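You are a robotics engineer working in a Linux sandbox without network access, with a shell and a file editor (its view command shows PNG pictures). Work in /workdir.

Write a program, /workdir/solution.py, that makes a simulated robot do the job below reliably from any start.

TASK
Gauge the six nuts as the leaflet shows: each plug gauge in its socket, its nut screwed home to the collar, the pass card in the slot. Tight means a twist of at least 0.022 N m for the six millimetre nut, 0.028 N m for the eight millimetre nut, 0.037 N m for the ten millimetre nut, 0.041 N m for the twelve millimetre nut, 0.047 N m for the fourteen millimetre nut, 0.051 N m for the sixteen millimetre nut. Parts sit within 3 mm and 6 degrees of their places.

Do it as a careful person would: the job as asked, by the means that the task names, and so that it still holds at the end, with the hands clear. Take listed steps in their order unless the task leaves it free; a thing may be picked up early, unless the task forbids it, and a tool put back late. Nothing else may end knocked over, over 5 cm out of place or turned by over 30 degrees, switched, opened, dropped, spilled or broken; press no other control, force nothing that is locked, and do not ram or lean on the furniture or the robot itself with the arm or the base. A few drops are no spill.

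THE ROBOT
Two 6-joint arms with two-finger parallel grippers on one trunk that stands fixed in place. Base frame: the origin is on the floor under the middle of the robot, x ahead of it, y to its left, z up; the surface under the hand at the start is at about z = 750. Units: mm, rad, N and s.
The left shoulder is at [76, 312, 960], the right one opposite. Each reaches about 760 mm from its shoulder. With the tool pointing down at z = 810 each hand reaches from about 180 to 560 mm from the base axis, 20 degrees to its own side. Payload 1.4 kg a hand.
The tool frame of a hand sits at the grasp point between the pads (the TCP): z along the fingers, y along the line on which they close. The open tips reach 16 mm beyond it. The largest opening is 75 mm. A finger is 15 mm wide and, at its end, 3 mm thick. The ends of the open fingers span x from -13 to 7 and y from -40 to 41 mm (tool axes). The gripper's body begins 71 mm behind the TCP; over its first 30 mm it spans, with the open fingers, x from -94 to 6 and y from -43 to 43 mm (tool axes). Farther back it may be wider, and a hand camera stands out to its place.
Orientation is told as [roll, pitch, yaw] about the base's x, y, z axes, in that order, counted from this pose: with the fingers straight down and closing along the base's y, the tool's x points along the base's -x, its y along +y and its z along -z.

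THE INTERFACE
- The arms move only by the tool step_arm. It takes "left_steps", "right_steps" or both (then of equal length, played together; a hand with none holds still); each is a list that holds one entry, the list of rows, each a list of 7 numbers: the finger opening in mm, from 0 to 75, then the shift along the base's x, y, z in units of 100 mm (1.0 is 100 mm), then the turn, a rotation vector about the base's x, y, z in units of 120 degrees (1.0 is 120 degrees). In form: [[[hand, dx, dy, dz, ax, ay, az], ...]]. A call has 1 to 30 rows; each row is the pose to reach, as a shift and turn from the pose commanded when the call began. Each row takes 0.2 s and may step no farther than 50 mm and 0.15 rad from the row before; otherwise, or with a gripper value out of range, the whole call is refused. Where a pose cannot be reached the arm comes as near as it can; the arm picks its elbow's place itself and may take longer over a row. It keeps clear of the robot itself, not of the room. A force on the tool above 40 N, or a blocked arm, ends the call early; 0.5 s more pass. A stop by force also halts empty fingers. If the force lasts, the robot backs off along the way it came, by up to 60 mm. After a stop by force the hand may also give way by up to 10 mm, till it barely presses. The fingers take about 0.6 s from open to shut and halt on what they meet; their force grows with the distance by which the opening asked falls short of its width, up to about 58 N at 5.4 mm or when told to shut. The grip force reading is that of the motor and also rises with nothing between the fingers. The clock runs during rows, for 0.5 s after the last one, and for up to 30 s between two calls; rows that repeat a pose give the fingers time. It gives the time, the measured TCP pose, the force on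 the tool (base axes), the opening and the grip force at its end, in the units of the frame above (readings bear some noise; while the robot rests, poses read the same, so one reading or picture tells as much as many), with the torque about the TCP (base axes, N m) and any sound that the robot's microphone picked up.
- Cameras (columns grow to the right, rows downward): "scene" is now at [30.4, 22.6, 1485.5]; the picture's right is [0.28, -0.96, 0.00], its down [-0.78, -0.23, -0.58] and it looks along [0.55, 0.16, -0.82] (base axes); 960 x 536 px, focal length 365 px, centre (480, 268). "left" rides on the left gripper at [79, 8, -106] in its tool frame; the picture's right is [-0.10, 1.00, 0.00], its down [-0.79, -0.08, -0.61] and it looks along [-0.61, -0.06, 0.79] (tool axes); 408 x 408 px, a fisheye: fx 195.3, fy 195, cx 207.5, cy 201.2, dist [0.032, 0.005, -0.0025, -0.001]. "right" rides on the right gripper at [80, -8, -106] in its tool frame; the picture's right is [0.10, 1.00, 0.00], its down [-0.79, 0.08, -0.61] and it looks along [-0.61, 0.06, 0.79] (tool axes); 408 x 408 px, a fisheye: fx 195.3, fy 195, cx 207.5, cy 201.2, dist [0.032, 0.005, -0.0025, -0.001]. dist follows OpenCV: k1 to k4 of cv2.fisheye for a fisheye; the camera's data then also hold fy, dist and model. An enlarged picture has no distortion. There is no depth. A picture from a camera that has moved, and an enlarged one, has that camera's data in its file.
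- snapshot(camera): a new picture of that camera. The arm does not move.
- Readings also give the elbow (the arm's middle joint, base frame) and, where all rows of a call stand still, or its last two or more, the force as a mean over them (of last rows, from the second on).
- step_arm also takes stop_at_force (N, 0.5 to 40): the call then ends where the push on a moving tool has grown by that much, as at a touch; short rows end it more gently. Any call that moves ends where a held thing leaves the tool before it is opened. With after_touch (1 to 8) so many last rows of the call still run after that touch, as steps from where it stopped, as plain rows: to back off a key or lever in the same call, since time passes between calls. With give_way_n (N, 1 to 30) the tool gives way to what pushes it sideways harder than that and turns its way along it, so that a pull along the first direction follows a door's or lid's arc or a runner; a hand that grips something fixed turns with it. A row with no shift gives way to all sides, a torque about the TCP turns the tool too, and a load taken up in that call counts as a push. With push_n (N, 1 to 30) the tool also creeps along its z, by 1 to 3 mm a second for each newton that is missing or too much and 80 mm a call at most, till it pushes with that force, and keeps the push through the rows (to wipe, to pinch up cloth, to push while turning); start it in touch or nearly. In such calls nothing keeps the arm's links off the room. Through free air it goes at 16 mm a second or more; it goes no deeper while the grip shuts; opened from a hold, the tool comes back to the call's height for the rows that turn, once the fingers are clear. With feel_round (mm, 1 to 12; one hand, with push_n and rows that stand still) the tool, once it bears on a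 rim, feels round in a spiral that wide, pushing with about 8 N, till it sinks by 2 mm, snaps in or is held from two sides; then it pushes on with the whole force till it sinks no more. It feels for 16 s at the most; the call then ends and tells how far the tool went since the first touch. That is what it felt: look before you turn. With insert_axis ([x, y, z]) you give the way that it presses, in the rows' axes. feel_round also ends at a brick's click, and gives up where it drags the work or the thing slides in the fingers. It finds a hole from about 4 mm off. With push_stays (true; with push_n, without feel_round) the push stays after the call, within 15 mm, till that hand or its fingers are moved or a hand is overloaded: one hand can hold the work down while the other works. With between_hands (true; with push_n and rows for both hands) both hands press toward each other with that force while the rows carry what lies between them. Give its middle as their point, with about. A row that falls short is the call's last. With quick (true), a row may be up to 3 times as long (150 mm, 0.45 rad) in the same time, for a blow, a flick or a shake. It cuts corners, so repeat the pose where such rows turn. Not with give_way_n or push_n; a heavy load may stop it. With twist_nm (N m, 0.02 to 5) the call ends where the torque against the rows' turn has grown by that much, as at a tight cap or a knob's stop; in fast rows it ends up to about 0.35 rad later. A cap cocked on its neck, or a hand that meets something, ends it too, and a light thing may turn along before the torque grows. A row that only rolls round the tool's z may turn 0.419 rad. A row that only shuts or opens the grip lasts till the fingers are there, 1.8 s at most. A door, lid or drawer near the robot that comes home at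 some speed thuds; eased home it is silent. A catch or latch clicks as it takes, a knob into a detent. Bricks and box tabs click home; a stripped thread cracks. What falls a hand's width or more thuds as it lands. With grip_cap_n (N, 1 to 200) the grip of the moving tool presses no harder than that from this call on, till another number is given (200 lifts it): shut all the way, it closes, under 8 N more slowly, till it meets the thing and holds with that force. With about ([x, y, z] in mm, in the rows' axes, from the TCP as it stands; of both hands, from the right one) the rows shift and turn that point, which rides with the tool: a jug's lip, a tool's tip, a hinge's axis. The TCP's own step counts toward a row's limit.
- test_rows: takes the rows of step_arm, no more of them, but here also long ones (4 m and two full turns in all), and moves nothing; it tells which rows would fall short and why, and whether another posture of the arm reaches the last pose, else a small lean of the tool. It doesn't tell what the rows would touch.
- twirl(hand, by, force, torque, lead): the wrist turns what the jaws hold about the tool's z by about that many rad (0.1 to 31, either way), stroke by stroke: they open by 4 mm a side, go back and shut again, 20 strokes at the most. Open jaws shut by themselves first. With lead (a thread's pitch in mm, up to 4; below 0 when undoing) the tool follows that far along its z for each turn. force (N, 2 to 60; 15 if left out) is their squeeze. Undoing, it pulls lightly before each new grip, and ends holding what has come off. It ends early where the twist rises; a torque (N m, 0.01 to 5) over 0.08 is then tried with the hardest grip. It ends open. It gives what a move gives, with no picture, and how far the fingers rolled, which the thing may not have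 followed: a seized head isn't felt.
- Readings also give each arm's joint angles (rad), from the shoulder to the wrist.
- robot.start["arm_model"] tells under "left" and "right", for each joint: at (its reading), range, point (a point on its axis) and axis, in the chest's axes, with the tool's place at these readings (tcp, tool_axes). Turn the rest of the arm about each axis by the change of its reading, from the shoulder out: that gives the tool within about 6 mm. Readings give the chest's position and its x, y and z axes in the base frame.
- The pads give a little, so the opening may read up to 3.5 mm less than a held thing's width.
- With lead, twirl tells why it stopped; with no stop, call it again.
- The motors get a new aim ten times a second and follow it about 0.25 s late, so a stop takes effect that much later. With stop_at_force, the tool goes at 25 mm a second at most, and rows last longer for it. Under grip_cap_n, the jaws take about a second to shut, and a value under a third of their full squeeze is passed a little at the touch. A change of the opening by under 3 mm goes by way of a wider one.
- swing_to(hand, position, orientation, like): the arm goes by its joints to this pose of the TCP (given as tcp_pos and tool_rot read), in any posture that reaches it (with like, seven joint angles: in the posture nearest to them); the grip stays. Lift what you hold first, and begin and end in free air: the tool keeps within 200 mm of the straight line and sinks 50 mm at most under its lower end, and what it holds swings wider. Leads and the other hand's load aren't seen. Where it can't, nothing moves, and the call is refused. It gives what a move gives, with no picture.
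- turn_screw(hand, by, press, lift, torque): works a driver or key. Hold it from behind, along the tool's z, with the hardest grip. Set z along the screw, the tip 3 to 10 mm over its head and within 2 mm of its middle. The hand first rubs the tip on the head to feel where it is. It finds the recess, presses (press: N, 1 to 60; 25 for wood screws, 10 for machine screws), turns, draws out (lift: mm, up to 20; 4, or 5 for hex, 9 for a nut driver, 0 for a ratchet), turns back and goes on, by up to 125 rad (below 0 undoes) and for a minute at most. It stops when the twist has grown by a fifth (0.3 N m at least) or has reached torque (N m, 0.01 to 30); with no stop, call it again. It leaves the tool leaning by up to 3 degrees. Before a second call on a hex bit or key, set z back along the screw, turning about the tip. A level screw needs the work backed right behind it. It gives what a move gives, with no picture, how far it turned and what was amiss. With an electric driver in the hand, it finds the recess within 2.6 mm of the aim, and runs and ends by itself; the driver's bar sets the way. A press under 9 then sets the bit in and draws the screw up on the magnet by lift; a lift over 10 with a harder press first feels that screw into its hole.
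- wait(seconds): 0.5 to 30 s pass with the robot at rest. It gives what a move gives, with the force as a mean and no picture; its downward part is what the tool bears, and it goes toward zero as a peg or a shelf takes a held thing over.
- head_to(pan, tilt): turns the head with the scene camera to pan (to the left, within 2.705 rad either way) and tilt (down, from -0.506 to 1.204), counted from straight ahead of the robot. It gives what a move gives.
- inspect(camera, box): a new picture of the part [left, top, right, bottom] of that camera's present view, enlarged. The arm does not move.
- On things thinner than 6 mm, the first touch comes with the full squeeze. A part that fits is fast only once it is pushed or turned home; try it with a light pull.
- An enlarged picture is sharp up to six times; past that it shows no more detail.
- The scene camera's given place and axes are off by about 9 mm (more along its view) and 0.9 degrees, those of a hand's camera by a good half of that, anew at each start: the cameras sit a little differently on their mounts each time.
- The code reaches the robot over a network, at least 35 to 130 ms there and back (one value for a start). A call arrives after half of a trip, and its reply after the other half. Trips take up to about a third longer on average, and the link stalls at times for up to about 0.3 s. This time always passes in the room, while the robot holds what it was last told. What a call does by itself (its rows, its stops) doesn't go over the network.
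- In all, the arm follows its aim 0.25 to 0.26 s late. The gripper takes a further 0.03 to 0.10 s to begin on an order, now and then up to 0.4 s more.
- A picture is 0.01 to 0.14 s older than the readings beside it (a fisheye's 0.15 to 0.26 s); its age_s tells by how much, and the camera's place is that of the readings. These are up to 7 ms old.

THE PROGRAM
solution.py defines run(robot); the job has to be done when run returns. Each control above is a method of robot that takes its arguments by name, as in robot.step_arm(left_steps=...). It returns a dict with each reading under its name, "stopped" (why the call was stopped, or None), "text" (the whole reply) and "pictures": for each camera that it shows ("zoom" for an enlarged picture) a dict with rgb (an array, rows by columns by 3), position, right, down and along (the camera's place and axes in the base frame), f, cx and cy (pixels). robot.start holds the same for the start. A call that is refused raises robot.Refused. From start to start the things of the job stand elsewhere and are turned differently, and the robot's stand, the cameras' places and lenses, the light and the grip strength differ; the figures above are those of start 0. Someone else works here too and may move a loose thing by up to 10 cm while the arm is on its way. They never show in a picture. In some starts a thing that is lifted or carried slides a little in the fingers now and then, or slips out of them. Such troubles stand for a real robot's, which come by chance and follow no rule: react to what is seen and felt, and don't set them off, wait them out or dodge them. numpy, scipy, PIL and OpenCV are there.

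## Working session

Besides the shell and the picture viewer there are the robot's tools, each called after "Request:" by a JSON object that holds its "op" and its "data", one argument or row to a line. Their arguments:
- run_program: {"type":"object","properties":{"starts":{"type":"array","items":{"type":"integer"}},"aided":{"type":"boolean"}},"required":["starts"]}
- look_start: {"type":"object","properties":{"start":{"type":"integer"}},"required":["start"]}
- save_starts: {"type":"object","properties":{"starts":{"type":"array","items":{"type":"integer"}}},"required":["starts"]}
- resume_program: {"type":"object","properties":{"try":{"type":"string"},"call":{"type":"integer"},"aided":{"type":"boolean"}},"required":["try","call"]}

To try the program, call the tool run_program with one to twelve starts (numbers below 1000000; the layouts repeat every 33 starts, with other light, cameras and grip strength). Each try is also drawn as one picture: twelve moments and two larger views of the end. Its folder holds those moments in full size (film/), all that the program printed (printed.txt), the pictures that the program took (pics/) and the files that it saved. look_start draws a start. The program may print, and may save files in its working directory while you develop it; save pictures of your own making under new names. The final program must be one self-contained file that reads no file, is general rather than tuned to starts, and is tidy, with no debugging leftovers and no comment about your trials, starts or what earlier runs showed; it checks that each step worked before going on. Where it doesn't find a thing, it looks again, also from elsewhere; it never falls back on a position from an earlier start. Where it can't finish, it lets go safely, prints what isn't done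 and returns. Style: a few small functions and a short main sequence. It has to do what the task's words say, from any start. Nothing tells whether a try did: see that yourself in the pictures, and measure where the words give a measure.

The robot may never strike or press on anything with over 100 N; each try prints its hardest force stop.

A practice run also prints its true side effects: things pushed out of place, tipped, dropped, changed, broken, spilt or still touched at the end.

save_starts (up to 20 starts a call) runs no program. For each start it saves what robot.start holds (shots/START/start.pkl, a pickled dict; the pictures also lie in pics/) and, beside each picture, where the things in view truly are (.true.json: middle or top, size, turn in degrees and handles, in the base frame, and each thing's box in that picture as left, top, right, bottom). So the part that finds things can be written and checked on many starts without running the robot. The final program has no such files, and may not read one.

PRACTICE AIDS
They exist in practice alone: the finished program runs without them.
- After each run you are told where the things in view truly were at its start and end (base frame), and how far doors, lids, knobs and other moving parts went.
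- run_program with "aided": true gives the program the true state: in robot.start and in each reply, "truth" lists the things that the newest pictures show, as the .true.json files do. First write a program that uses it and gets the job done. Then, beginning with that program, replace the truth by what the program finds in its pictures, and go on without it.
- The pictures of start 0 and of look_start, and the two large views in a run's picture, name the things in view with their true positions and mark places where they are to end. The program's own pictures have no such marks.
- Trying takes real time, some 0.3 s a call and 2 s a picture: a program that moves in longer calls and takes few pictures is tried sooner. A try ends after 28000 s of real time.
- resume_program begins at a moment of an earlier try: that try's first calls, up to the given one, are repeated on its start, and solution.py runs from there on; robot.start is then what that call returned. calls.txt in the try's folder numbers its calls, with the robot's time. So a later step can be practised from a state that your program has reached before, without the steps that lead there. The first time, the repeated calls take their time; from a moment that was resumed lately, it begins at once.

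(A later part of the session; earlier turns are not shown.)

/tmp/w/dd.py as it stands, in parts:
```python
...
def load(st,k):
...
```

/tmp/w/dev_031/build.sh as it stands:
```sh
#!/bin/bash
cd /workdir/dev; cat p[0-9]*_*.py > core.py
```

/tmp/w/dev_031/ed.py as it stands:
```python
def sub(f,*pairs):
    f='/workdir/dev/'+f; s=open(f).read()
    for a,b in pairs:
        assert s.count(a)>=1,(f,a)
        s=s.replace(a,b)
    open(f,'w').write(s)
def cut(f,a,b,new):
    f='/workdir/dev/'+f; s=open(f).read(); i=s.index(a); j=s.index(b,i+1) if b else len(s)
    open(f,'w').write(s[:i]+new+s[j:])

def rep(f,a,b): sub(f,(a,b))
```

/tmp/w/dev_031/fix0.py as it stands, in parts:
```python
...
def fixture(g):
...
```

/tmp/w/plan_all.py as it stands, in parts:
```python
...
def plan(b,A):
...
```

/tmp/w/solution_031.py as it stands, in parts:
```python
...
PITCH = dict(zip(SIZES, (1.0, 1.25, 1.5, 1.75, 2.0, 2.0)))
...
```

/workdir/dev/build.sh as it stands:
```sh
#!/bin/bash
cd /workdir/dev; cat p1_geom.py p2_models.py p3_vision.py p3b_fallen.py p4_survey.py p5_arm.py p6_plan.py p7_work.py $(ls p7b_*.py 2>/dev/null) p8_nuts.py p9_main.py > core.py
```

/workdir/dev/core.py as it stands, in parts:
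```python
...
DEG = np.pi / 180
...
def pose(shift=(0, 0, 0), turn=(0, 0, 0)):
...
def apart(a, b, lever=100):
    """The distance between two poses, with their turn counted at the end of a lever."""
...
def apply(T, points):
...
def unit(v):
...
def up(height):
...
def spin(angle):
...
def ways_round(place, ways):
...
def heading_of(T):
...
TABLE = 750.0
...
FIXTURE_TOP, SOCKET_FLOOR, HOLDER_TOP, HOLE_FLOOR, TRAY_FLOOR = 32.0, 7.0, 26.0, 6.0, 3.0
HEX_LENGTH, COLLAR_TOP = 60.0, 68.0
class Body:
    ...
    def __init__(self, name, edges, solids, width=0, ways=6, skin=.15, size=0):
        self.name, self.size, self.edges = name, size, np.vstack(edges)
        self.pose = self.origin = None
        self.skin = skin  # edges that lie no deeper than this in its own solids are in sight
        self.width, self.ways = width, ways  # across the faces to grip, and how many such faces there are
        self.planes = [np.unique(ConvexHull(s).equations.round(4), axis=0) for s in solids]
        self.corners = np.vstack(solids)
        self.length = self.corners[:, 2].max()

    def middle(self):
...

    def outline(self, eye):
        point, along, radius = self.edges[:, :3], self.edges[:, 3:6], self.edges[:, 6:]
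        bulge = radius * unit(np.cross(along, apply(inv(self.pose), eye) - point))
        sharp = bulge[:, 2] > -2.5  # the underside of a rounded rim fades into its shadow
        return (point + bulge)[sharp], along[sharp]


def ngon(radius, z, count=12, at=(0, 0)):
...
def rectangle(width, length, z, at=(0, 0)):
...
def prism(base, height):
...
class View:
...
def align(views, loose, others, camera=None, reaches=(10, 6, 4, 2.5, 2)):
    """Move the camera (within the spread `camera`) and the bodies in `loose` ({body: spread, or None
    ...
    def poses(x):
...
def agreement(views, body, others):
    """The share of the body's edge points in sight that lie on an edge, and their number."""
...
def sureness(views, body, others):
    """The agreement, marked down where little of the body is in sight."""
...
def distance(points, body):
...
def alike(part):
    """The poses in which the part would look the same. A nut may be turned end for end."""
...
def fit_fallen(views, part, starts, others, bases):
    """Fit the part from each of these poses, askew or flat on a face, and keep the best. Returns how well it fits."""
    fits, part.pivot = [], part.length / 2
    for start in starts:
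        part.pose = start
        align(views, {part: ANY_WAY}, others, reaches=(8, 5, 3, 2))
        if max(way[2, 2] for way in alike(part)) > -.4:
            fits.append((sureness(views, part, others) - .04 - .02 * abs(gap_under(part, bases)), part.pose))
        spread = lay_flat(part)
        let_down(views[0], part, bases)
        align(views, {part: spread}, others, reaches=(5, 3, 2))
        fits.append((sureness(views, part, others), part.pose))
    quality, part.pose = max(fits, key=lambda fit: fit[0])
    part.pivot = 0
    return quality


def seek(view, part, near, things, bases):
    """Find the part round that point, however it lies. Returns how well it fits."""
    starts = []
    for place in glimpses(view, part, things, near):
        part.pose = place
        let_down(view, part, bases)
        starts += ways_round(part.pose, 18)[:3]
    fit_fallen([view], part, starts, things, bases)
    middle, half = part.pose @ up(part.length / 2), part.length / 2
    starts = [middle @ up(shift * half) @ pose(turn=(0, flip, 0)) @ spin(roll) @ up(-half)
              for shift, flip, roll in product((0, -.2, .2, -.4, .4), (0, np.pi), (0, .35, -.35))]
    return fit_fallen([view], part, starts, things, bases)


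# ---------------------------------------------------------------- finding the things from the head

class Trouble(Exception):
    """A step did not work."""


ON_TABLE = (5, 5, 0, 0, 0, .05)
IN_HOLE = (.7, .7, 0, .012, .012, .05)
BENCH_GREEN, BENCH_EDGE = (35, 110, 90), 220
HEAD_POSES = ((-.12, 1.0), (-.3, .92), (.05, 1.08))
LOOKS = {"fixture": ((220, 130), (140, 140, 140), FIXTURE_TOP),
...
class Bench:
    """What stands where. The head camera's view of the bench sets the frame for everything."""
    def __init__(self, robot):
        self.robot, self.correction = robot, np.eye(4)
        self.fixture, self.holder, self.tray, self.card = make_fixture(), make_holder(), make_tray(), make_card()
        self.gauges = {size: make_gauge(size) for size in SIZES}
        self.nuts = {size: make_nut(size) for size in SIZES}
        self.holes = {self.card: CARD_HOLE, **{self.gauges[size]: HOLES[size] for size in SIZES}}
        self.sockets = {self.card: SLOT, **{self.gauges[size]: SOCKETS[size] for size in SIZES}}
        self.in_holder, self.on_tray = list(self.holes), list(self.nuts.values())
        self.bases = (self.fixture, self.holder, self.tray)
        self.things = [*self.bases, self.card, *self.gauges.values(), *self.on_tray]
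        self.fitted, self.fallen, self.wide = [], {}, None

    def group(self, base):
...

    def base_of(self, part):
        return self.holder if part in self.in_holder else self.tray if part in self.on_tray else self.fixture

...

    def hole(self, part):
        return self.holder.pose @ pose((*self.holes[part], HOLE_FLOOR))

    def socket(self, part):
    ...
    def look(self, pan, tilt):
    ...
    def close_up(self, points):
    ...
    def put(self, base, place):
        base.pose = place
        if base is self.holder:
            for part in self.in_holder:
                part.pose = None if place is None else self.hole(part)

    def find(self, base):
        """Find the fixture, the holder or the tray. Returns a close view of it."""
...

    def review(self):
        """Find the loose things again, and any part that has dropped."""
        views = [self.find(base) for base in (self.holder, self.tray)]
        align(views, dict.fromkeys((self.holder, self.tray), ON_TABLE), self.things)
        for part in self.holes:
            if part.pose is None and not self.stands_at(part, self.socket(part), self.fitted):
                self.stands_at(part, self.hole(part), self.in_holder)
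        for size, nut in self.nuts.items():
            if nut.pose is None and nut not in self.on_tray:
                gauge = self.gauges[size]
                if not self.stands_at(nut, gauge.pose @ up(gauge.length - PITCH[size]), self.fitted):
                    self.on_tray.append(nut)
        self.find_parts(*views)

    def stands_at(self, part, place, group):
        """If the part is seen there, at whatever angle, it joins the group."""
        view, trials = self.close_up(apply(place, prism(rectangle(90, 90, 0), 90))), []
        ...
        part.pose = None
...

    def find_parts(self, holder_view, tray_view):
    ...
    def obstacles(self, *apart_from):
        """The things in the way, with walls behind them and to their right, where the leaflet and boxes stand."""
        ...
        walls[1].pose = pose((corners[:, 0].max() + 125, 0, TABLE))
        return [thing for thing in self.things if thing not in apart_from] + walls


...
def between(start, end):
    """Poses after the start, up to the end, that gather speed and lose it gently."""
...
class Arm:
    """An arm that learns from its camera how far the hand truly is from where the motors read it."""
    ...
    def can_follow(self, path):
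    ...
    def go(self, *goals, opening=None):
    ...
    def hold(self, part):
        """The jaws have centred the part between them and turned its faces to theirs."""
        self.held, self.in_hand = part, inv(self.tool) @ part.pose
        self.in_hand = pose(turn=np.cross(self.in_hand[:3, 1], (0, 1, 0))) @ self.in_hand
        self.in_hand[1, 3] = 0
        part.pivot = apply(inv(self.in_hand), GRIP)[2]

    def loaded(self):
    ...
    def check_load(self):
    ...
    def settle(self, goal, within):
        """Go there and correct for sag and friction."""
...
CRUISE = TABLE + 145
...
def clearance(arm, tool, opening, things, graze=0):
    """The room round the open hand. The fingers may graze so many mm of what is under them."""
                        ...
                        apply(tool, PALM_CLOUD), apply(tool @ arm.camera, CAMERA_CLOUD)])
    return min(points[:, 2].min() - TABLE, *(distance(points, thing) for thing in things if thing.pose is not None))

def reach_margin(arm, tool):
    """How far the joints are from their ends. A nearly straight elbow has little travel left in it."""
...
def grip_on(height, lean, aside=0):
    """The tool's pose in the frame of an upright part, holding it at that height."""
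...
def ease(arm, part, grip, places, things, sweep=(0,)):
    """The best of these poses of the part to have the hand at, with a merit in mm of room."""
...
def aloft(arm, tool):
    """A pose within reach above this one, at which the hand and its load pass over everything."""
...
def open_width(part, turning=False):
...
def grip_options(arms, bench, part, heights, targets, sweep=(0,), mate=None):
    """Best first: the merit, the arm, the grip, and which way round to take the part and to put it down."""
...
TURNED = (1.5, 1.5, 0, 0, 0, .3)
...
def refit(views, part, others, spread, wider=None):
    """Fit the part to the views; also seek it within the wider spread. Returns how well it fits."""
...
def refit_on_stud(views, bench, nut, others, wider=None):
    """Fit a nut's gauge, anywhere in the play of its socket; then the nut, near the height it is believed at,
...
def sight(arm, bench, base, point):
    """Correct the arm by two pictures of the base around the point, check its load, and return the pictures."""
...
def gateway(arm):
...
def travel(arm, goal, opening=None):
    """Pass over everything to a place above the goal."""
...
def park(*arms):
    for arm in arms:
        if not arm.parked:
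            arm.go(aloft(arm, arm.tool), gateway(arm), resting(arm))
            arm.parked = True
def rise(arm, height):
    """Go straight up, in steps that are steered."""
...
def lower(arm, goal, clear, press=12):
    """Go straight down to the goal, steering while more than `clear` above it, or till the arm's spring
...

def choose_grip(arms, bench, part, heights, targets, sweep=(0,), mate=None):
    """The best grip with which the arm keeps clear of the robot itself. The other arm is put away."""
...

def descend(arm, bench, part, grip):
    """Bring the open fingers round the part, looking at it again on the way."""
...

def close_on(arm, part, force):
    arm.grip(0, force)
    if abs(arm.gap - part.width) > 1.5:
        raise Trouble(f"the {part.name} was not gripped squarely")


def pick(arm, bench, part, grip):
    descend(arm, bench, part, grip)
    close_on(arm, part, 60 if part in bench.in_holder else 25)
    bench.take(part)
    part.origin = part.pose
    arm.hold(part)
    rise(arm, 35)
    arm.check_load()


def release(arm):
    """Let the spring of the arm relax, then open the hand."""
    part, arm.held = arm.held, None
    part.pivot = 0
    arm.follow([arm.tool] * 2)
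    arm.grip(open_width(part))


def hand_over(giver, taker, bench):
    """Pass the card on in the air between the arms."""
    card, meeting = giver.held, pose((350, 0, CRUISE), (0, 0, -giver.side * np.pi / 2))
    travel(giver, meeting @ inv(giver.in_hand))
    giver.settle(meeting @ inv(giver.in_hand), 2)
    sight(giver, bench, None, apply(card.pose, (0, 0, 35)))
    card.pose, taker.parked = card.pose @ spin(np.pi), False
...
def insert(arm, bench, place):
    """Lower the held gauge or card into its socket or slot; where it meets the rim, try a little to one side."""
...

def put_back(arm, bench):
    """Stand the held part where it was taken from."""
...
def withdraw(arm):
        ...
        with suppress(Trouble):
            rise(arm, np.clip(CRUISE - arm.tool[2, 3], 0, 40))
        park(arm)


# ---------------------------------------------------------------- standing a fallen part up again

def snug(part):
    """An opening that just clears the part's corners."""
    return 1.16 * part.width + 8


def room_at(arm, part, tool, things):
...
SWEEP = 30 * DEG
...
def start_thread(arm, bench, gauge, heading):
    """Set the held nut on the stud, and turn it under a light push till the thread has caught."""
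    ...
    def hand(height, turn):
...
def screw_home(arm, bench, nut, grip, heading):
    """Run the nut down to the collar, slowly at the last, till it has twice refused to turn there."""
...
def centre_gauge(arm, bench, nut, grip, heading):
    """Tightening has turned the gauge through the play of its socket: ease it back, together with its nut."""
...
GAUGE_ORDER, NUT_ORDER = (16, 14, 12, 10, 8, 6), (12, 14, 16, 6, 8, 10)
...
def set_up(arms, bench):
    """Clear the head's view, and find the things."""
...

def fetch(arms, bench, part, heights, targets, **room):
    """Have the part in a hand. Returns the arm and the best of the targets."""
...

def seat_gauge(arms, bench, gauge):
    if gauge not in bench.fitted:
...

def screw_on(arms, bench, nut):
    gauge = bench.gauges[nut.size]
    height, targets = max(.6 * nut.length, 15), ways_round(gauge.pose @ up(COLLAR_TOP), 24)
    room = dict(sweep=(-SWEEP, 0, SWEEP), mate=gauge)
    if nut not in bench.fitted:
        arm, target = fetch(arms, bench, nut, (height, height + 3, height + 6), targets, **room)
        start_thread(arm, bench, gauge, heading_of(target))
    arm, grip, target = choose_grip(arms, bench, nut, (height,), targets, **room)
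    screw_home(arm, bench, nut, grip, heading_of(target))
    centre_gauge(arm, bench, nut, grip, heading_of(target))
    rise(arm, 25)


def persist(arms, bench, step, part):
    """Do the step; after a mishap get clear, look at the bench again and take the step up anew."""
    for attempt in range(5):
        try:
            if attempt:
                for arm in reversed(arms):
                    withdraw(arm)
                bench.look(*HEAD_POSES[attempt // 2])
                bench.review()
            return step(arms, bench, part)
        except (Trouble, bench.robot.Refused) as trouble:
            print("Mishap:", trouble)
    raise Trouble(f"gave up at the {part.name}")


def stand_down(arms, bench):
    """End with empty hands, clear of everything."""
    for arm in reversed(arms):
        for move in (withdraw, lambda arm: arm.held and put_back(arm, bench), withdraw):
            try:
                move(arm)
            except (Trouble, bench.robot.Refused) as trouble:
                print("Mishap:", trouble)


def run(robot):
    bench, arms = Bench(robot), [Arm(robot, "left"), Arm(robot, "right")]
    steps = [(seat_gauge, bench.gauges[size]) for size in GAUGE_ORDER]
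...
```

```bash
cd /workdir/dev; cp -r /workdir/dev /tmp/w/dev_032b 2>/dev/null; rm -f /tmp/w/dev_032b/dims.pkl; cat > /tmp/w/e40.py <<'EOF'
import sys; sys.path.insert(0,'/workdir/dev')
from ed import *
rep('p2_models.py','''        self.pose = self.origin = None
''','''        self.pose, self.origin, self.trail = None, None, []
''')
rep('p2_models.py','''    def outline(self, eye):''','''    def toppled(self):
        return self.pose[2, 2] < np.cos(25 * DEG)

    def lose(self):
        self.trail.append(self.middle())
        self.pose, self.pivot = None, 0

    def outline(self, eye):''')
rep('p3b_fallen.py','''    part.pivot = 0
    return quality
''','''    part.pose, part.pivot = max(alike(part), key=lambda way: way[2, 2]), 0
    return quality
''')
rep('p3b_fallen.py','''    return fit_fallen([view], part, starts, things, bases)

''','''    return fit_fallen([view], part, starts, things, bases)


def refit_fallen(views, head, part, others, bases):
    """Fit the part to a hand's views and the head's together. Returns how well it fits the hand's."""
    believed, ray = part.pose, unit(part.middle() - head.pose[:3, 3])
    fit_fallen([*views, head], part, [pose(ray * depth) @ believed for depth in (0, 5, 10, 15, -5)], others, bases)
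    part.pose = min(alike(part), key=lambda way: apart(way, believed))
    return agreement(views, part, others)[0]

''')
rep('p4_survey.py','''    """A step did not work."""

''','''    """A step did not work."""


class Blocked(Trouble):
    """A part cannot be got at for now."""

''')
rep('p4_survey.py','''        self.things = [*self.bases, self.card, *self.gauges.values(), *self.on_tray]
        self.fitted, self.fallen, self.wide = [], {}, None
''','''        self.parts = self.in_holder + self.on_tray
        self.things = [*self.bases, *self.parts]
        self.fitted, self.wide = [], None
        self.fallen = {}  # each fallen part, with the head's view of it
''')
cut('p4_survey.py','    def base_of(self','    def hole(self','''    def base_near(self, place):
        return min(self.bases, key=lambda base: apart(base.pose, place, 0))

    def take(self, part):
        self.fallen.pop(part, None)
        for group in (self.in_holder, self.on_tray):
            if part in group:
                group.remove(part)

''')
rep('p4_survey.py','''        bases = (self.fixture, self.holder, self.tray)
        views = [self.find(base) for base in bases]
        before, loose = views[0].pose, dict.fromkeys(bases, (20, 20, 0, 0, 0, .03))''','''        views = [self.find(base) for base in self.bases]
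        before, loose = views[0].pose, dict.fromkeys(self.bases, (20, 20, 0, 0, 0, .03))''')
cut('p4_survey.py','    def review(self','    def stands_at','''    def review(self, held):
        """Find the loose things again, and any part that has dropped."""
        loose, self.fallen = [part for part in self.parts if part not in self.fitted + held], {}
        for part in loose:
            if part.pose is not None:
                part.trail, part.pose = [part.middle()], None
        views = [self.find(base) for base in (self.holder, self.tray)]
        align(views, dict.fromkeys((self.holder, self.tray), ON_TABLE), self.things)
        for part in loose:
            if part not in self.in_holder + self.on_tray:
                self.regroup(part)
        self.find_parts(*views)
        for part in reversed(loose):
            if part.pose is None and part is not self.card:
                self.trace(part, .7)
            elif part in self.on_tray and (standing := sureness(views[1:], part, self.things)) < .8:
                self.trace(part, max(standing + .15, .7))

    def regroup(self, part):
        """See whether a dropped part stands at its goal, or where it came from."""
        gauge = self.gauges.get(part.size)
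        if part in self.holes:
            if not self.stands_at(part, self.socket(part), self.fitted):
                self.stands_at(part, self.hole(part), self.in_holder)
        elif gauge not in self.fitted or not self.stands_at(part, gauge.pose @ up(gauge.length - 1.5), self.fitted):
            self.on_tray.append(part)

    def trace(self, part, needed):
        """Seek the part along its trail, however it lies. It counts as fallen where it fits as well as needed."""
        believed, trail = part.pose, np.array(part.trail or [self.tray.middle()])[:, :2]
        for near in np.linspace(trail[0], trail[-1], int(norm(trail[-1] - trail[0]) / 100) + 1):
            view = self.close_up(prism(rectangle(240, 240, TABLE, near), 50))
            if seek(view, part, near, self.things, self.bases) > needed:
                self.take(part)
                self.fallen[part] = view
                return
        part.pose = believed

''')
rep('p5_arm.py','''        """The jaws have centred the part between them and turned its faces to theirs."""
        self.held, self.in_hand = part, inv(self.tool) @ part.pose
        self.in_hand = pose(turn=np.cross(self.in_hand[:3, 1], (0, 1, 0))) @ self.in_hand
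''','''        """The jaws have centred the part between them and turned its faces or corners to them."""
        self.held, self.in_hand = part, inv(self.tool) @ part.pose
        across = max((way[:3, 1] for way in ways_round(self.in_hand, 12)), key=lambda axis: axis[1])
        self.in_hand = pose(turn=np.cross(across, (0, 1, 0))) @ self.in_hand
''')
# work
cut('p7_work.py','def choose_grip','def descend','''def choose_grip(arms, part, options, sweep=(0,)):
    """The first of the options with which the arm keeps clear of the robot itself. The other arm is put away."""
    for _, arm, grip, source, target in options:
        park(*(other for other in arms if other is not arm or part.toppled()))
        tools = [pose((-8, 0, -4)) @ place @ grip for place in [source] + [target @ spin(angle) for angle in sweep]]
        if arm.can_follow([gateway(arm), *(at for tool in tools for at in (aloft(arm, tool), tool))]):
            part.pose = source
            return arm, grip, target
    raise Blocked(f"there is no room to move the {part.name}")


def look_at(arm, bench, part, any_way_round=False):
    """See just where the part stands."""
    views = sight(arm, bench, bench.base_near(part.pose), apply(part.pose, (0, 0, .6 * part.length)))
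    others = bench.things + arm.fingers
    if part in bench.fitted:
        quality = refit_on_stud(views, bench, part, others)
    elif part in bench.in_holder:
        quality = refit(views, part, others, IN_HOLE)
    elif part in bench.fallen:
        quality = refit_fallen(views, bench.fallen[part], part, others, bench.bases)
    else:
        quality = refit(views, part, others, ON_TABLE, TURNED if any_way_round else None)
    if quality < .5:
        raise (Blocked if part in bench.fallen else Trouble)(f"the {part.name} is not where it was")


def hover(arm, bench, part, grip, opening):
    """Look at the part from above its grip. Returns whether it stands as it was believed to."""
    believed = part.pose
    travel(arm, part.pose @ grip, opening)
    look_at(arm, bench, part, any_way_round=True)
    return apart(believed, part.pose, 30) < 5.5


''')
cut('p7_work.py','def close_on','def release','''def close_on(arm, part, force):
    """Grip the flats; a toppled part may also be held by its corners."""
    arm.grip(0, force)
    if not -1.5 <= arm.gap - part.width <= 1.5 + .16 * part.width * part.toppled():
        raise Trouble(f"the {part.name} was not gripped squarely")


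def pick(arm, bench, part, grip):
    descend(arm, bench, part, grip)
    close_on(arm, part, 60 if part in bench.holes else 25)
    bench.take(part)
    part.origin, part.trail = part.pose, [part.middle()]
    arm.hold(part)
    rise(arm, 35)
    arm.check_load()


def take_up(arms, bench, part, plan, sweep=(0,)):
    """Pick the part by the plan's best grip, planning anew if it looks different from close by."""
    if part.pose is None:
        raise Blocked(f"the {part.name} was not found")
    for _ in range(3):
        arm, grip, target = choose_grip(arms, part, plan(), sweep)
        if hover(arm, bench, part, grip, open_width(part)):
            pick(arm, bench, part, grip)
            return arm, target
    raise Trouble(f"the flats of the {part.name} are not seen clearly")


''')
rep('p7_work.py','''        part.pose = None
        raise Trouble(f"the {part.name} is not seated")''','''        part.lose()
        raise Trouble(f"the {part.name} is not seated")''')
cut('p7_work.py','def put_back','    if not arm.parked:\n        arm.follow','''def put_down(arm, bench, place, base=None):
    """Lower the held part till it rests there, and let go."""
    travel(arm, place @ inv(arm.in_hand))
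    arm.settle(up(35) @ place @ inv(arm.in_hand), 2)
    with suppress(Trouble):
        sight(arm, bench, base, arm.held.middle())
    lower(arm, up(-3) @ place @ inv(arm.in_hand), HOLDER_TOP - HOLE_FLOOR + 4, 8)
    release(arm)


def put_back(arm, bench):
    if arm.held:
        put_down(arm, bench, arm.held.origin, bench.base_near(arm.held.origin))


def withdraw(arm):
    """Get clear, keeping a part that is still in the hand."""
    if arm.held and not arm.loaded():
        arm.held.lose()
        arm.held = None
''')
rep('p7_work.py','''        park(arm)


''' if False else '''            rise(arm, np.clip(CRUISE - arm.tool[2, 3], 0, 40))
        park(arm)
''','''            rise(arm, np.clip(CRUISE - arm.tool[2, 3], 0, 40))
        park(arm)


def take_stock(arms, bench, head=HEAD_POSES[0]):
    """Clear the head's view and look at the bench again."""
    for arm in reversed(arms):
        withdraw(arm)
    bench.look(*head)
    bench.review([arm.held for arm in arms])
''')
open('/workdir/dev/p7b_raise.py','w').write('''# ---------------------------------------------------------------- standing a toppled part up again

ROOM = 2.5  # mm that the hand needs round it


def room_at(arm, part, tool, things):
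    reach = 70 * min(reach_margin(arm, at) for at in (tool, up(40) @ tool)) if tool[2, 2] < -.35 else 0
    return min(reach, clearance(arm, tool, open_width(part), things, 3)) if reach > ROOM else reach


def passable(arm, *tools):
    """Whether the wrist can follow the turns on a round trip over these poses."""
    stops = [gateway(arm), *(aloft(arm, tool) for tool in tools), gateway(arm)]
    return all(reach_margin(arm, at) > 0 for leg in zip(stops, stops[1:]) for at in between(*leg))


def toppled_grips(arms, part, things):
    """Best first: the merit, the arm, the grip from above across flats or corners, and the part's way round."""
    options, span = [], min(part.length, HEX_LENGTH)
    for source, turn, lean in product(alike(part), (0, 30 * DEG), np.arange(-150, 151, 5) * DEG):
        if (source @ spin(turn) @ grip_on(0, lean))[2, 2] < -.7:
            for arm, share in product(arms, (.25, .55, .85)):
                grip = spin(turn) @ grip_on(share * span, lean, np.sign(lean) * (12.5 - part.width / 2))
                tool = source @ grip
                merit = room_at(arm, part, tool, things)
                if merit > ROOM:
                    merit += .2 * room_at(arm, part, up(10) @ tool, things) - 2 * tool[2, 2] - 2 * abs(share - .6)
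                    options.append((merit, arm, grip, source))
    return sorted(options, key=lambda option: -option[0])


def free_spot(bench, things):
    """The place on the bench in front of the fixture that has the most room."""
    spots = [bench.fixture.pose @ pose((u, -140, 0)) for u in (0, -45, 45)]
    return max(spots, key=lambda spot: min(distance(apply(spot, ngon(30, 5)), thing) for thing in things))


def raising_options(arms, bench, part):
    """The moves that stand the part on a free spot; then those that lay it there with its top towards the robot,
    from where one more move will do."""
    things = bench.obstacles(part)
    spot, grips = free_spot(bench, things), toppled_grips(arms, part, things)
    lying = pose((0, 0, part.width / 2), (0, np.pi / 2, 0)) @ up(-part.length / 2)
    for places in ([spot], [spot @ spin(heading * DEG) @ lying for heading in (270, 300)]):
        targets = [way for place in places for way in ways_round(place, 12)]
        for merit, arm, grip, source in grips:
            rooms = [room_at(arm, part, way @ grip, things) + .1 * reach_margin(arm, way @ grip) for way in targets]
            target = targets[np.argmax(rooms)]
            if max(rooms) > ROOM and passable(arm, source @ grip, target @ grip):
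                yield merit, arm, grip, source, target


def stand_up(arms, bench, part):
    for _ in range(4):
        if part not in bench.fallen or not part.toppled():
            return
        arm, place = take_up(arms, bench, part, lambda: raising_options(arms, bench, part))
        put_down(arm, bench, place)
        take_stock(arms, bench)
    raise Trouble(f"the {part.name} does not stay upright")


''')
rep('p4_survey.py','''        return [thing for thing in self.things if thing not in apart_from] + walls''','''        return [thing for thing in self.things if thing not in apart_from and thing.pose is not None] + walls''')
rep('p6_plan.py','''*(distance(points, thing) for thing in things if thing.pose is not None))''','''*(distance(points, thing) for thing in things))''')
cut('p9_main.py','def fetch','def seat_gauge','''def fetch(arms, bench, part, heights, targets, sweep=(0,), mate=None):
    """Have the part in a hand. Returns the arm and the best of the targets."""
    for arm in arms:
        if arm.held is part:
            merit, target = ease(arm, part, inv(arm.in_hand), targets, bench.obstacles(part, mate), sweep)
            if merit > -6 or part is bench.card:
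                return arm, target
            put_back(arm, bench)
            raise Trouble(f"the {part.name} needs another grip")
    return take_up(arms, bench, part, lambda: grip_options(arms, bench, part, heights, targets, sweep, mate), sweep)


''')
cut('p9_main.py','def screw_on',None,'''def screw_on(arms, bench, nut):
    gauge, sweep = bench.gauges[nut.size], (-SWEEP, 0, SWEEP)
    height, targets = max(.6 * nut.length, 15), ways_round(gauge.pose @ up(COLLAR_TOP), 24)
    if nut not in bench.fitted:
        arm, target = fetch(arms, bench, nut, (height, height + 3, height + 6), targets, sweep, gauge)
        start_thread(arm, bench, gauge, heading_of(target))
    arm, grip, target = choose_grip(arms, nut, grip_options(arms, bench, nut, (height,), targets, sweep, gauge), sweep)
    screw_home(arm, bench, nut, grip, heading_of(target))
    centre_gauge(arm, bench, nut, grip, heading_of(target))
    rise(arm, 25)


def persist(arms, bench, step, parts):
    """Do the step with the first of the parts that can be got at, and return that part.
    After a mishap, take stock and take the step up anew."""
    skipped = 0
    for attempt in range(5 + len(parts)):
        part = parts[skipped % len(parts)]
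        try:
            if attempt:
                take_stock(arms, bench, HEAD_POSES[attempt // 2 % len(HEAD_POSES)])
            stand_up(arms, bench, part)
            step(arms, bench, part)
            return part
        except (Trouble, bench.robot.Refused) as trouble:
            print("Mishap:", trouble)
            skipped += attempt > 0 and isinstance(trouble, Blocked)
    raise Trouble(f"gave up at the {parts[0].name}")


def stand_down(arms, bench):
    """End with empty hands, clear of everything."""
    for arm in reversed(arms):
        for move in (withdraw, lambda arm: put_back(arm, bench), withdraw):
            try:
                move(arm)
            except (Trouble, bench.robot.Refused) as trouble:
                print("Mishap:", trouble)


def run(robot):
    bench, arms = Bench(robot), [Arm(robot, "left"), Arm(robot, "right")]
    steps = {seat_gauge: [bench.gauges[size] for size in GAUGE_ORDER],
             screw_on: [bench.nuts[size] for size in NUT_ORDER], seat_card: [bench.card]}
    try:
        set_up(arms, bench)
        persist(arms, bench, take_bearings, [bench.fixture])
        for step, parts in steps.items():
            while parts:
                parts.remove(persist(arms, bench, step, parts))
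    except (Trouble, robot.Refused) as trouble:
        print("Stopped:", trouble)
    stand_down(arms, bench)
    undone = [part.name for parts in steps.values() for part in parts]
    print("Not done: " + ", ".join(undone) if undone else "All six nuts are gauged.")
''')
EOF
python3 /tmp/w/e40.py && ./build.sh && python3 -c "import core" && awk 'length>120{print FILENAME": "FNR}' core.py; cat /tmp/w/dd.py; cat /tmp/w/plan_all.py; python3 --version
```

```text
import sys; sys.path.insert(0,'/workdir/dev')
from dev import *
class RB: pass
STARTS=[297,298,299,300,302,303,306,307,310,313,314,329]
def load(st,k):
    b,A,out=restore(RB(),32,f'drop{k}',st); return b,A,out
def bgr(v): return np.uint8(v.image[...,::-1].clip(0,255))
def crop(v,P,half=130,size=420):
    c=v.pixels(np.array(P,float)); s=v.focal/norm(v.pose[:3,3]-P)*half
    M=np.array([[size/2/s,0,size/2-c[0]*size/2/s],[0,size/2/s,size/2-c[1]*size/2/s]]); return cv2.warpAffine(bgr(v),M,(size,size))
if __name__=='__main__':
    H,T=[],[]
    for st in STARTS:
        b,A,out=load(st,1)
        for L,v,base in ((H,out['views'][0],b.holder),(T,out['views'][1],b.tray)):
            im=crop(v,base.pose[:3,3]+(0,0,30)); cv2.putText(im,str(st),(2,14),0,.5,(0,255,255),1); L.append(im)
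    mont(H,'/workdir/pics/a.png',4); mont(T,'/workdir/pics/b.png',4)
import sys; sys.path.insert(0,'/workdir/dev')
from dev import *
class RB: pass
def report(A,b,part,heights,T,sweep=(0,),mate=None):
    o=grip_options(A,b,part,heights,T,sweep,mate)
    if not o: return None,'%s:NONE'%part.name[:4]
    _,a,g,s,t=o[0]; things=b.obstacles(part,mate)
    tools=[t@spin(x)@g for x in sweep]
    el=min(a.joints_for(x)[2] for x in tools+[s@g])
    cl=min([clearance(a,x,open_width(part,len(sweep)>1),things) for x in tools]+[clearance(a,s@g,open_width(part),things)])
    return t,'%s:%s%2.0f e%.2f c%2.0f'%(part.name[:4].replace(' ',''),a.name[0],np.arctan2(g[0,2],-g[2,2])/DEG,el,cl)
def plan(b,A):
    out=[]
    for s in GAUGE_ORDER:
        g=b.gauges[s]; t,x=report(A,b,g,(46,52),ways_round(b.socket(g),6)); out.append(x); b.take(g); g.pose=b.socket(g); b.fitted.append(g)
    for s in NUT_ORDER:
        n=b.nuts[s]; g=b.gauges[s]; h=max(.6*n.length,15); T=ways_round(g.pose@up(COLLAR_TOP),24)
        t,x=report(A,b,n,(h,h+3,h+6),T,(-SWEEP,0,SWEEP),g); out.append(x); b.take(n); n.pose=T[0]; b.fitted.append(n)
    t,x=report(A,b,b.card,CARD_GRIPS,slot_places(A[1],b)); out.append(x)
    if t is None: out.append('giving %.0f'%ease(A[0],b.card,GIVING,[b.card.pose],b.obstacles(b.card))[0])
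    return out
if __name__=='__main__':
  pass
  for run in (20,25):
    for d in sorted(glob.glob(f'/workdir/runs/{run:03d}_start*')):
        st=int(d.split('start')[1])
        if st==54: continue
        b,A=restore(RB(),run,'M16ga',st)
        print(st%33,b.fixture.pose[:2,3].round(),' '.join(plan(b,A)),flush=True)
Python 3.13.15
```

```bash
cd /workdir/dev; cat > /tmp/w/e41.py <<'EOF'
import sys; sys.path.insert(0,'/workdir/dev')
from ed import *
cut('p4_survey.py','    def regroup','    def trace','''    def regroup(self, part):
        """See whether a dropped part stands at its goal, or where it came from."""
        if part in self.holes:
            if not self.stands_at(part, self.socket(part), self.fitted):
                self.stands_at(part, self.hole(part), self.in_holder)
        else:
            gauge = self.gauges[part.size]
            if gauge in self.fitted:
                self.stands_at(part, gauge.pose @ up(gauge.length - PITCH[part.size]), self.fitted)
            if part.pose is None:
                self.on_tray.append(part)

''')
EOF
python3 /tmp/w/e41.py; ./build.sh; cd /tmp/w; cat > pl3.py <<'EOF'
import sys
old=sys.argv[1]=='old'
import importlib.util, types
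if old:
    spec=importlib.util.spec_from_file_location('core','/tmp/w/solution_031.py'); m=importlib.util.module_from_spec(spec); sys.modules['core']=m; spec.loader.exec_module(m)
from plan_all import *
L=pickle.load(open('layouts.pkl','rb'))
for k,(b,A) in L.items():
    if not old:
        assert all(b.base_near(p.pose) is b.holder for p in b.in_holder) and all(b.base_near(p.pose) is b.tray for p in b.on_tray),k
        assert all(b.base_near(b.socket(p)) is b.fixture for p in b.in_holder)
    print(k,' '.join(plan(b,A)),flush=True)
EOF
(timeout 550 python3 pl3.py old > pl3_old.txt 2>&1 &  timeout 550 python3 pl3.py new > pl3_new.txt 2>&1; wait); wc -l pl3_*.txt; python3 - <<'EOF'
import re
for a,b in zip(open('/tmp/w/pl3_old.txt'),open('/tmp/w/pl3_new.txt')):
    A=re.split(r' (?=M\d|pass|giving)',a.strip()); B=re.split(r' (?=M\d|pass|giving)',b.strip())
    d=[(x,y) for x,y in zip(A,B) if x!=y]
    if d or len(A)!=len(B): print(A[0],d)
EOF
tail -3 pl3_new.txt
```

```text
   19 pl3_new.txt
   32 pl3_old.txt
   51 total
0 [('M14:l24 e1.04 c16', 'M14:l28 e1.20 c16'), ('M12:l24 e1.24 c17', 'M12:l28 e1.38 c16'), ('M16:r32 e1.13 c15', 'M16:r32 e1.13 c13'), ('M10:r24 e1.28 c14', 'M10:r32 e1.48 c13')]
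1 [('M16:r24 e1.43 c15', 'M16:l52 e1.01 c11'), ('M14:r24 e1.45 c13', 'M14:l44 e1.10 c13'), ('M12:r24 e1.06 c14', 'M12:r48 e1.18 c10'), ('M12:r24 e1.13 c14', 'M12:r44 e1.30 c12'), ('M14:r24 e1.28 c14', 'M14:r48 e1.80 c12'), ('M16:r24 e1.42 c13', 'M16:r48 e1.94 c12')]
2 [('M12:l28 e1.01 c16', 'M12:l40 e1.43 c14'), ('M6g:l24 e1.12 c17', 'M6g:l44 e1.71 c17')]
3 [('M12:l24 e1.03 c17', 'M12:l32 e1.32 c16'), ('M6g:l24 e1.38 c17', 'M6g:l36 e1.69 c14')]
4 [('M12:l24 e1.27 c17', 'M12:l44 e1.81 c14'), ('M6g:l24 e1.41 c17', 'M6g:l44 e1.90 c16')]
5 [('M12:l32 e1.08 c16', 'M12:l32 e1.08 c13')]
6 [('M14:r28 e1.04 c15', 'M14:r28 e1.04 c13'), ('M16:r24 e1.05 c13', 'M16:r32 e1.30 c13')]
7 [('M16:l36 e1.03 c11', 'M16:r44 e1.05 c11'), ('M14:l28 e1.01 c16', 'M14:l40 e1.43 c15'), ('M12:l24 e1.12 c17', 'M12:l40 e1.13 c11'), ('M14:r28 e1.03 c15', 'M14:r44 e1.32 c14'), ('M16:r24 e1.10 c13', 'M16:r44 e1.55 c13'), ('M10:r24 e1.51 c14', 'M10:r32 e1.69 c13')]
8 [('M14:l44 e1.08 c14', 'M14:l44 e1.08 c12'), ('M12:l36 e1.07 c16', 'M12:r52 e0.86 c 7'), ('M12:r44 e1.06 c10', 'M12:r52 e1.07 c10'), ('M14:r36 e0.96 c15', 'M14:r48 e1.26 c 9'), ('M16:r36 e1.15 c13', 'M16:r52 e1.55 c13')]
9 [('M16:r44 e1.09 c11', 'M16:r44 e1.08 c12')]
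10 [('M10:r24 e1.14 c14', 'M10:r28 e1.26 c13')]
12 [('M16:l32 e1.15 c14', 'M16:l36 e1.29 c12'), ('M14:l24 e1.15 c16', 'M14:l36 e1.54 c16'), ('M12:l24 e1.39 c17', 'M12:l36 e1.73 c16'), ('M12:r28 e1.13 c13', 'M12:r44 e1.54 c12'), ('M14:r24 e1.27 c15', 'M14:r40 e1.65 c12'), ('M16:r24 e1.48 c13', 'M16:r40 e1.84 c12')]
14 [('14', 'Traceback (most recent call last):')]
15 [('15', 'File "/tmp/w/pl3.py", line 10, in <module>')]
16 [('16', 'assert all(b.base_near(p.pose) is b.holder for p in b.in_holder) and all(b.base_near(p.pose) is b.tray for p in b.on_tray),k')]
17 [('17', '^^^^^^^^^^^^^^^^^^^^^^^^^^^^^^^^^^^^^^^^^^^^^^^^^^^^^^^^^^^^^^^^^^^^^^^^^^^^^^^^^^^^^^^^^^^^^^^^^^^^^^^^^^^^^^^^^^^')]
18 [('18', 'AssertionError: 14')]
    assert all(b.base_near(p.pose) is b.holder for p in b.in_holder) and all(b.base_near(p.pose) is b.tray for p in b.on_tray),k
           ^^^^^^^^^^^^^^^^^^^^^^^^^^^^^^^^^^^^^^^^^^^^^^^^^^^^^^^^^^^^^^^^^^^^^^^^^^^^^^^^^^^^^^^^^^^^^^^^^^^^^^^^^^^^^^^^^^^
AssertionError: 14
```

```bash
cd /workdir/dev; ls /workdir/shots | head -50 | tr '\n' ' '; python3 - <<'EOF'
import json,glob
for f in sorted(glob.glob('/workdir/shots/*/pics/000_scene.true.json'))[:3]:
    d=json.load(open(f)); L=d if isinstance(d,list) else d.get('things',d)
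    print(f)
    for t in L:
        if 'nut' in t['name'] and 'milli' in t['name'] or 'plug' in t['name']: continue
        print('  ',{k:t[k] for k in t if k in('name','centre','size','yaw','middle','top')})
EOF
```

```text
0 1 10 11 2 3 4 5 6 7 8 9 /workdir/shots/0/pics/000_scene.true.json
   {'name': 'green pass card', 'centre': [347.0, 188.0, 787.0], 'size': [34.0, 4.0, 62.0], 'yaw': -70.0}
   {'name': 'small open cardboard box', 'centre': [503.0, -543.0, 867.0], 'size': [268.0, 227.0, 235.0], 'yaw': 90.0}
   {'name': 'first off tray', 'centre': [485.0, -269.0, 758.0], 'size': [146.0, 206.0, 16.0], 'yaw': -87.0}
   {'name': 'wooden gauge holder', 'centre': [425.0, 215.0, 763.0], 'size': [110.0, 220.0, 26.0], 'yaw': -70.0}
/workdir/shots/1/pics/000_scene.true.json
   {'name': 'green pass card', 'centre': [307.0, 11.0, 787.0], 'size': [34.0, 4.0, 62.0], 'yaw': -75.0}
   {'name': 'first off tray', 'centre': [403.0, -410.0, 758.0], 'size': [146.0, 206.0, 16.0], 'yaw': -64.0}
   {'name': 'wooden gauge holder', 'centre': [387.0, 32.0, 763.0], 'size': [110.0, 220.0, 26.0], 'yaw': -75.0}
/workdir/shots/10/pics/000_scene.true.json
   {'name': 'green pass card', 'centre': [363.0, 98.0, 787.0], 'size': [34.0, 4.0, 62.0], 'yaw': -104.0}
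   {'name': 'small open cardboard box', 'centre': [553.0, -693.0, 867.0], 'size': [268.0, 227.0, 235.0], 'yaw': 90.0}
   {'name': 'first off tray', 'centre': [530.0, -383.0, 758.0], 'size': [146.0, 206.0, 16.0], 'yaw': -100.0}
   {'name': 'wooden gauge holder', 'centre': [442.0, 78.0, 763.0], 'size': [110.0, 220.0, 26.0], 'yaw': -104.0}
```

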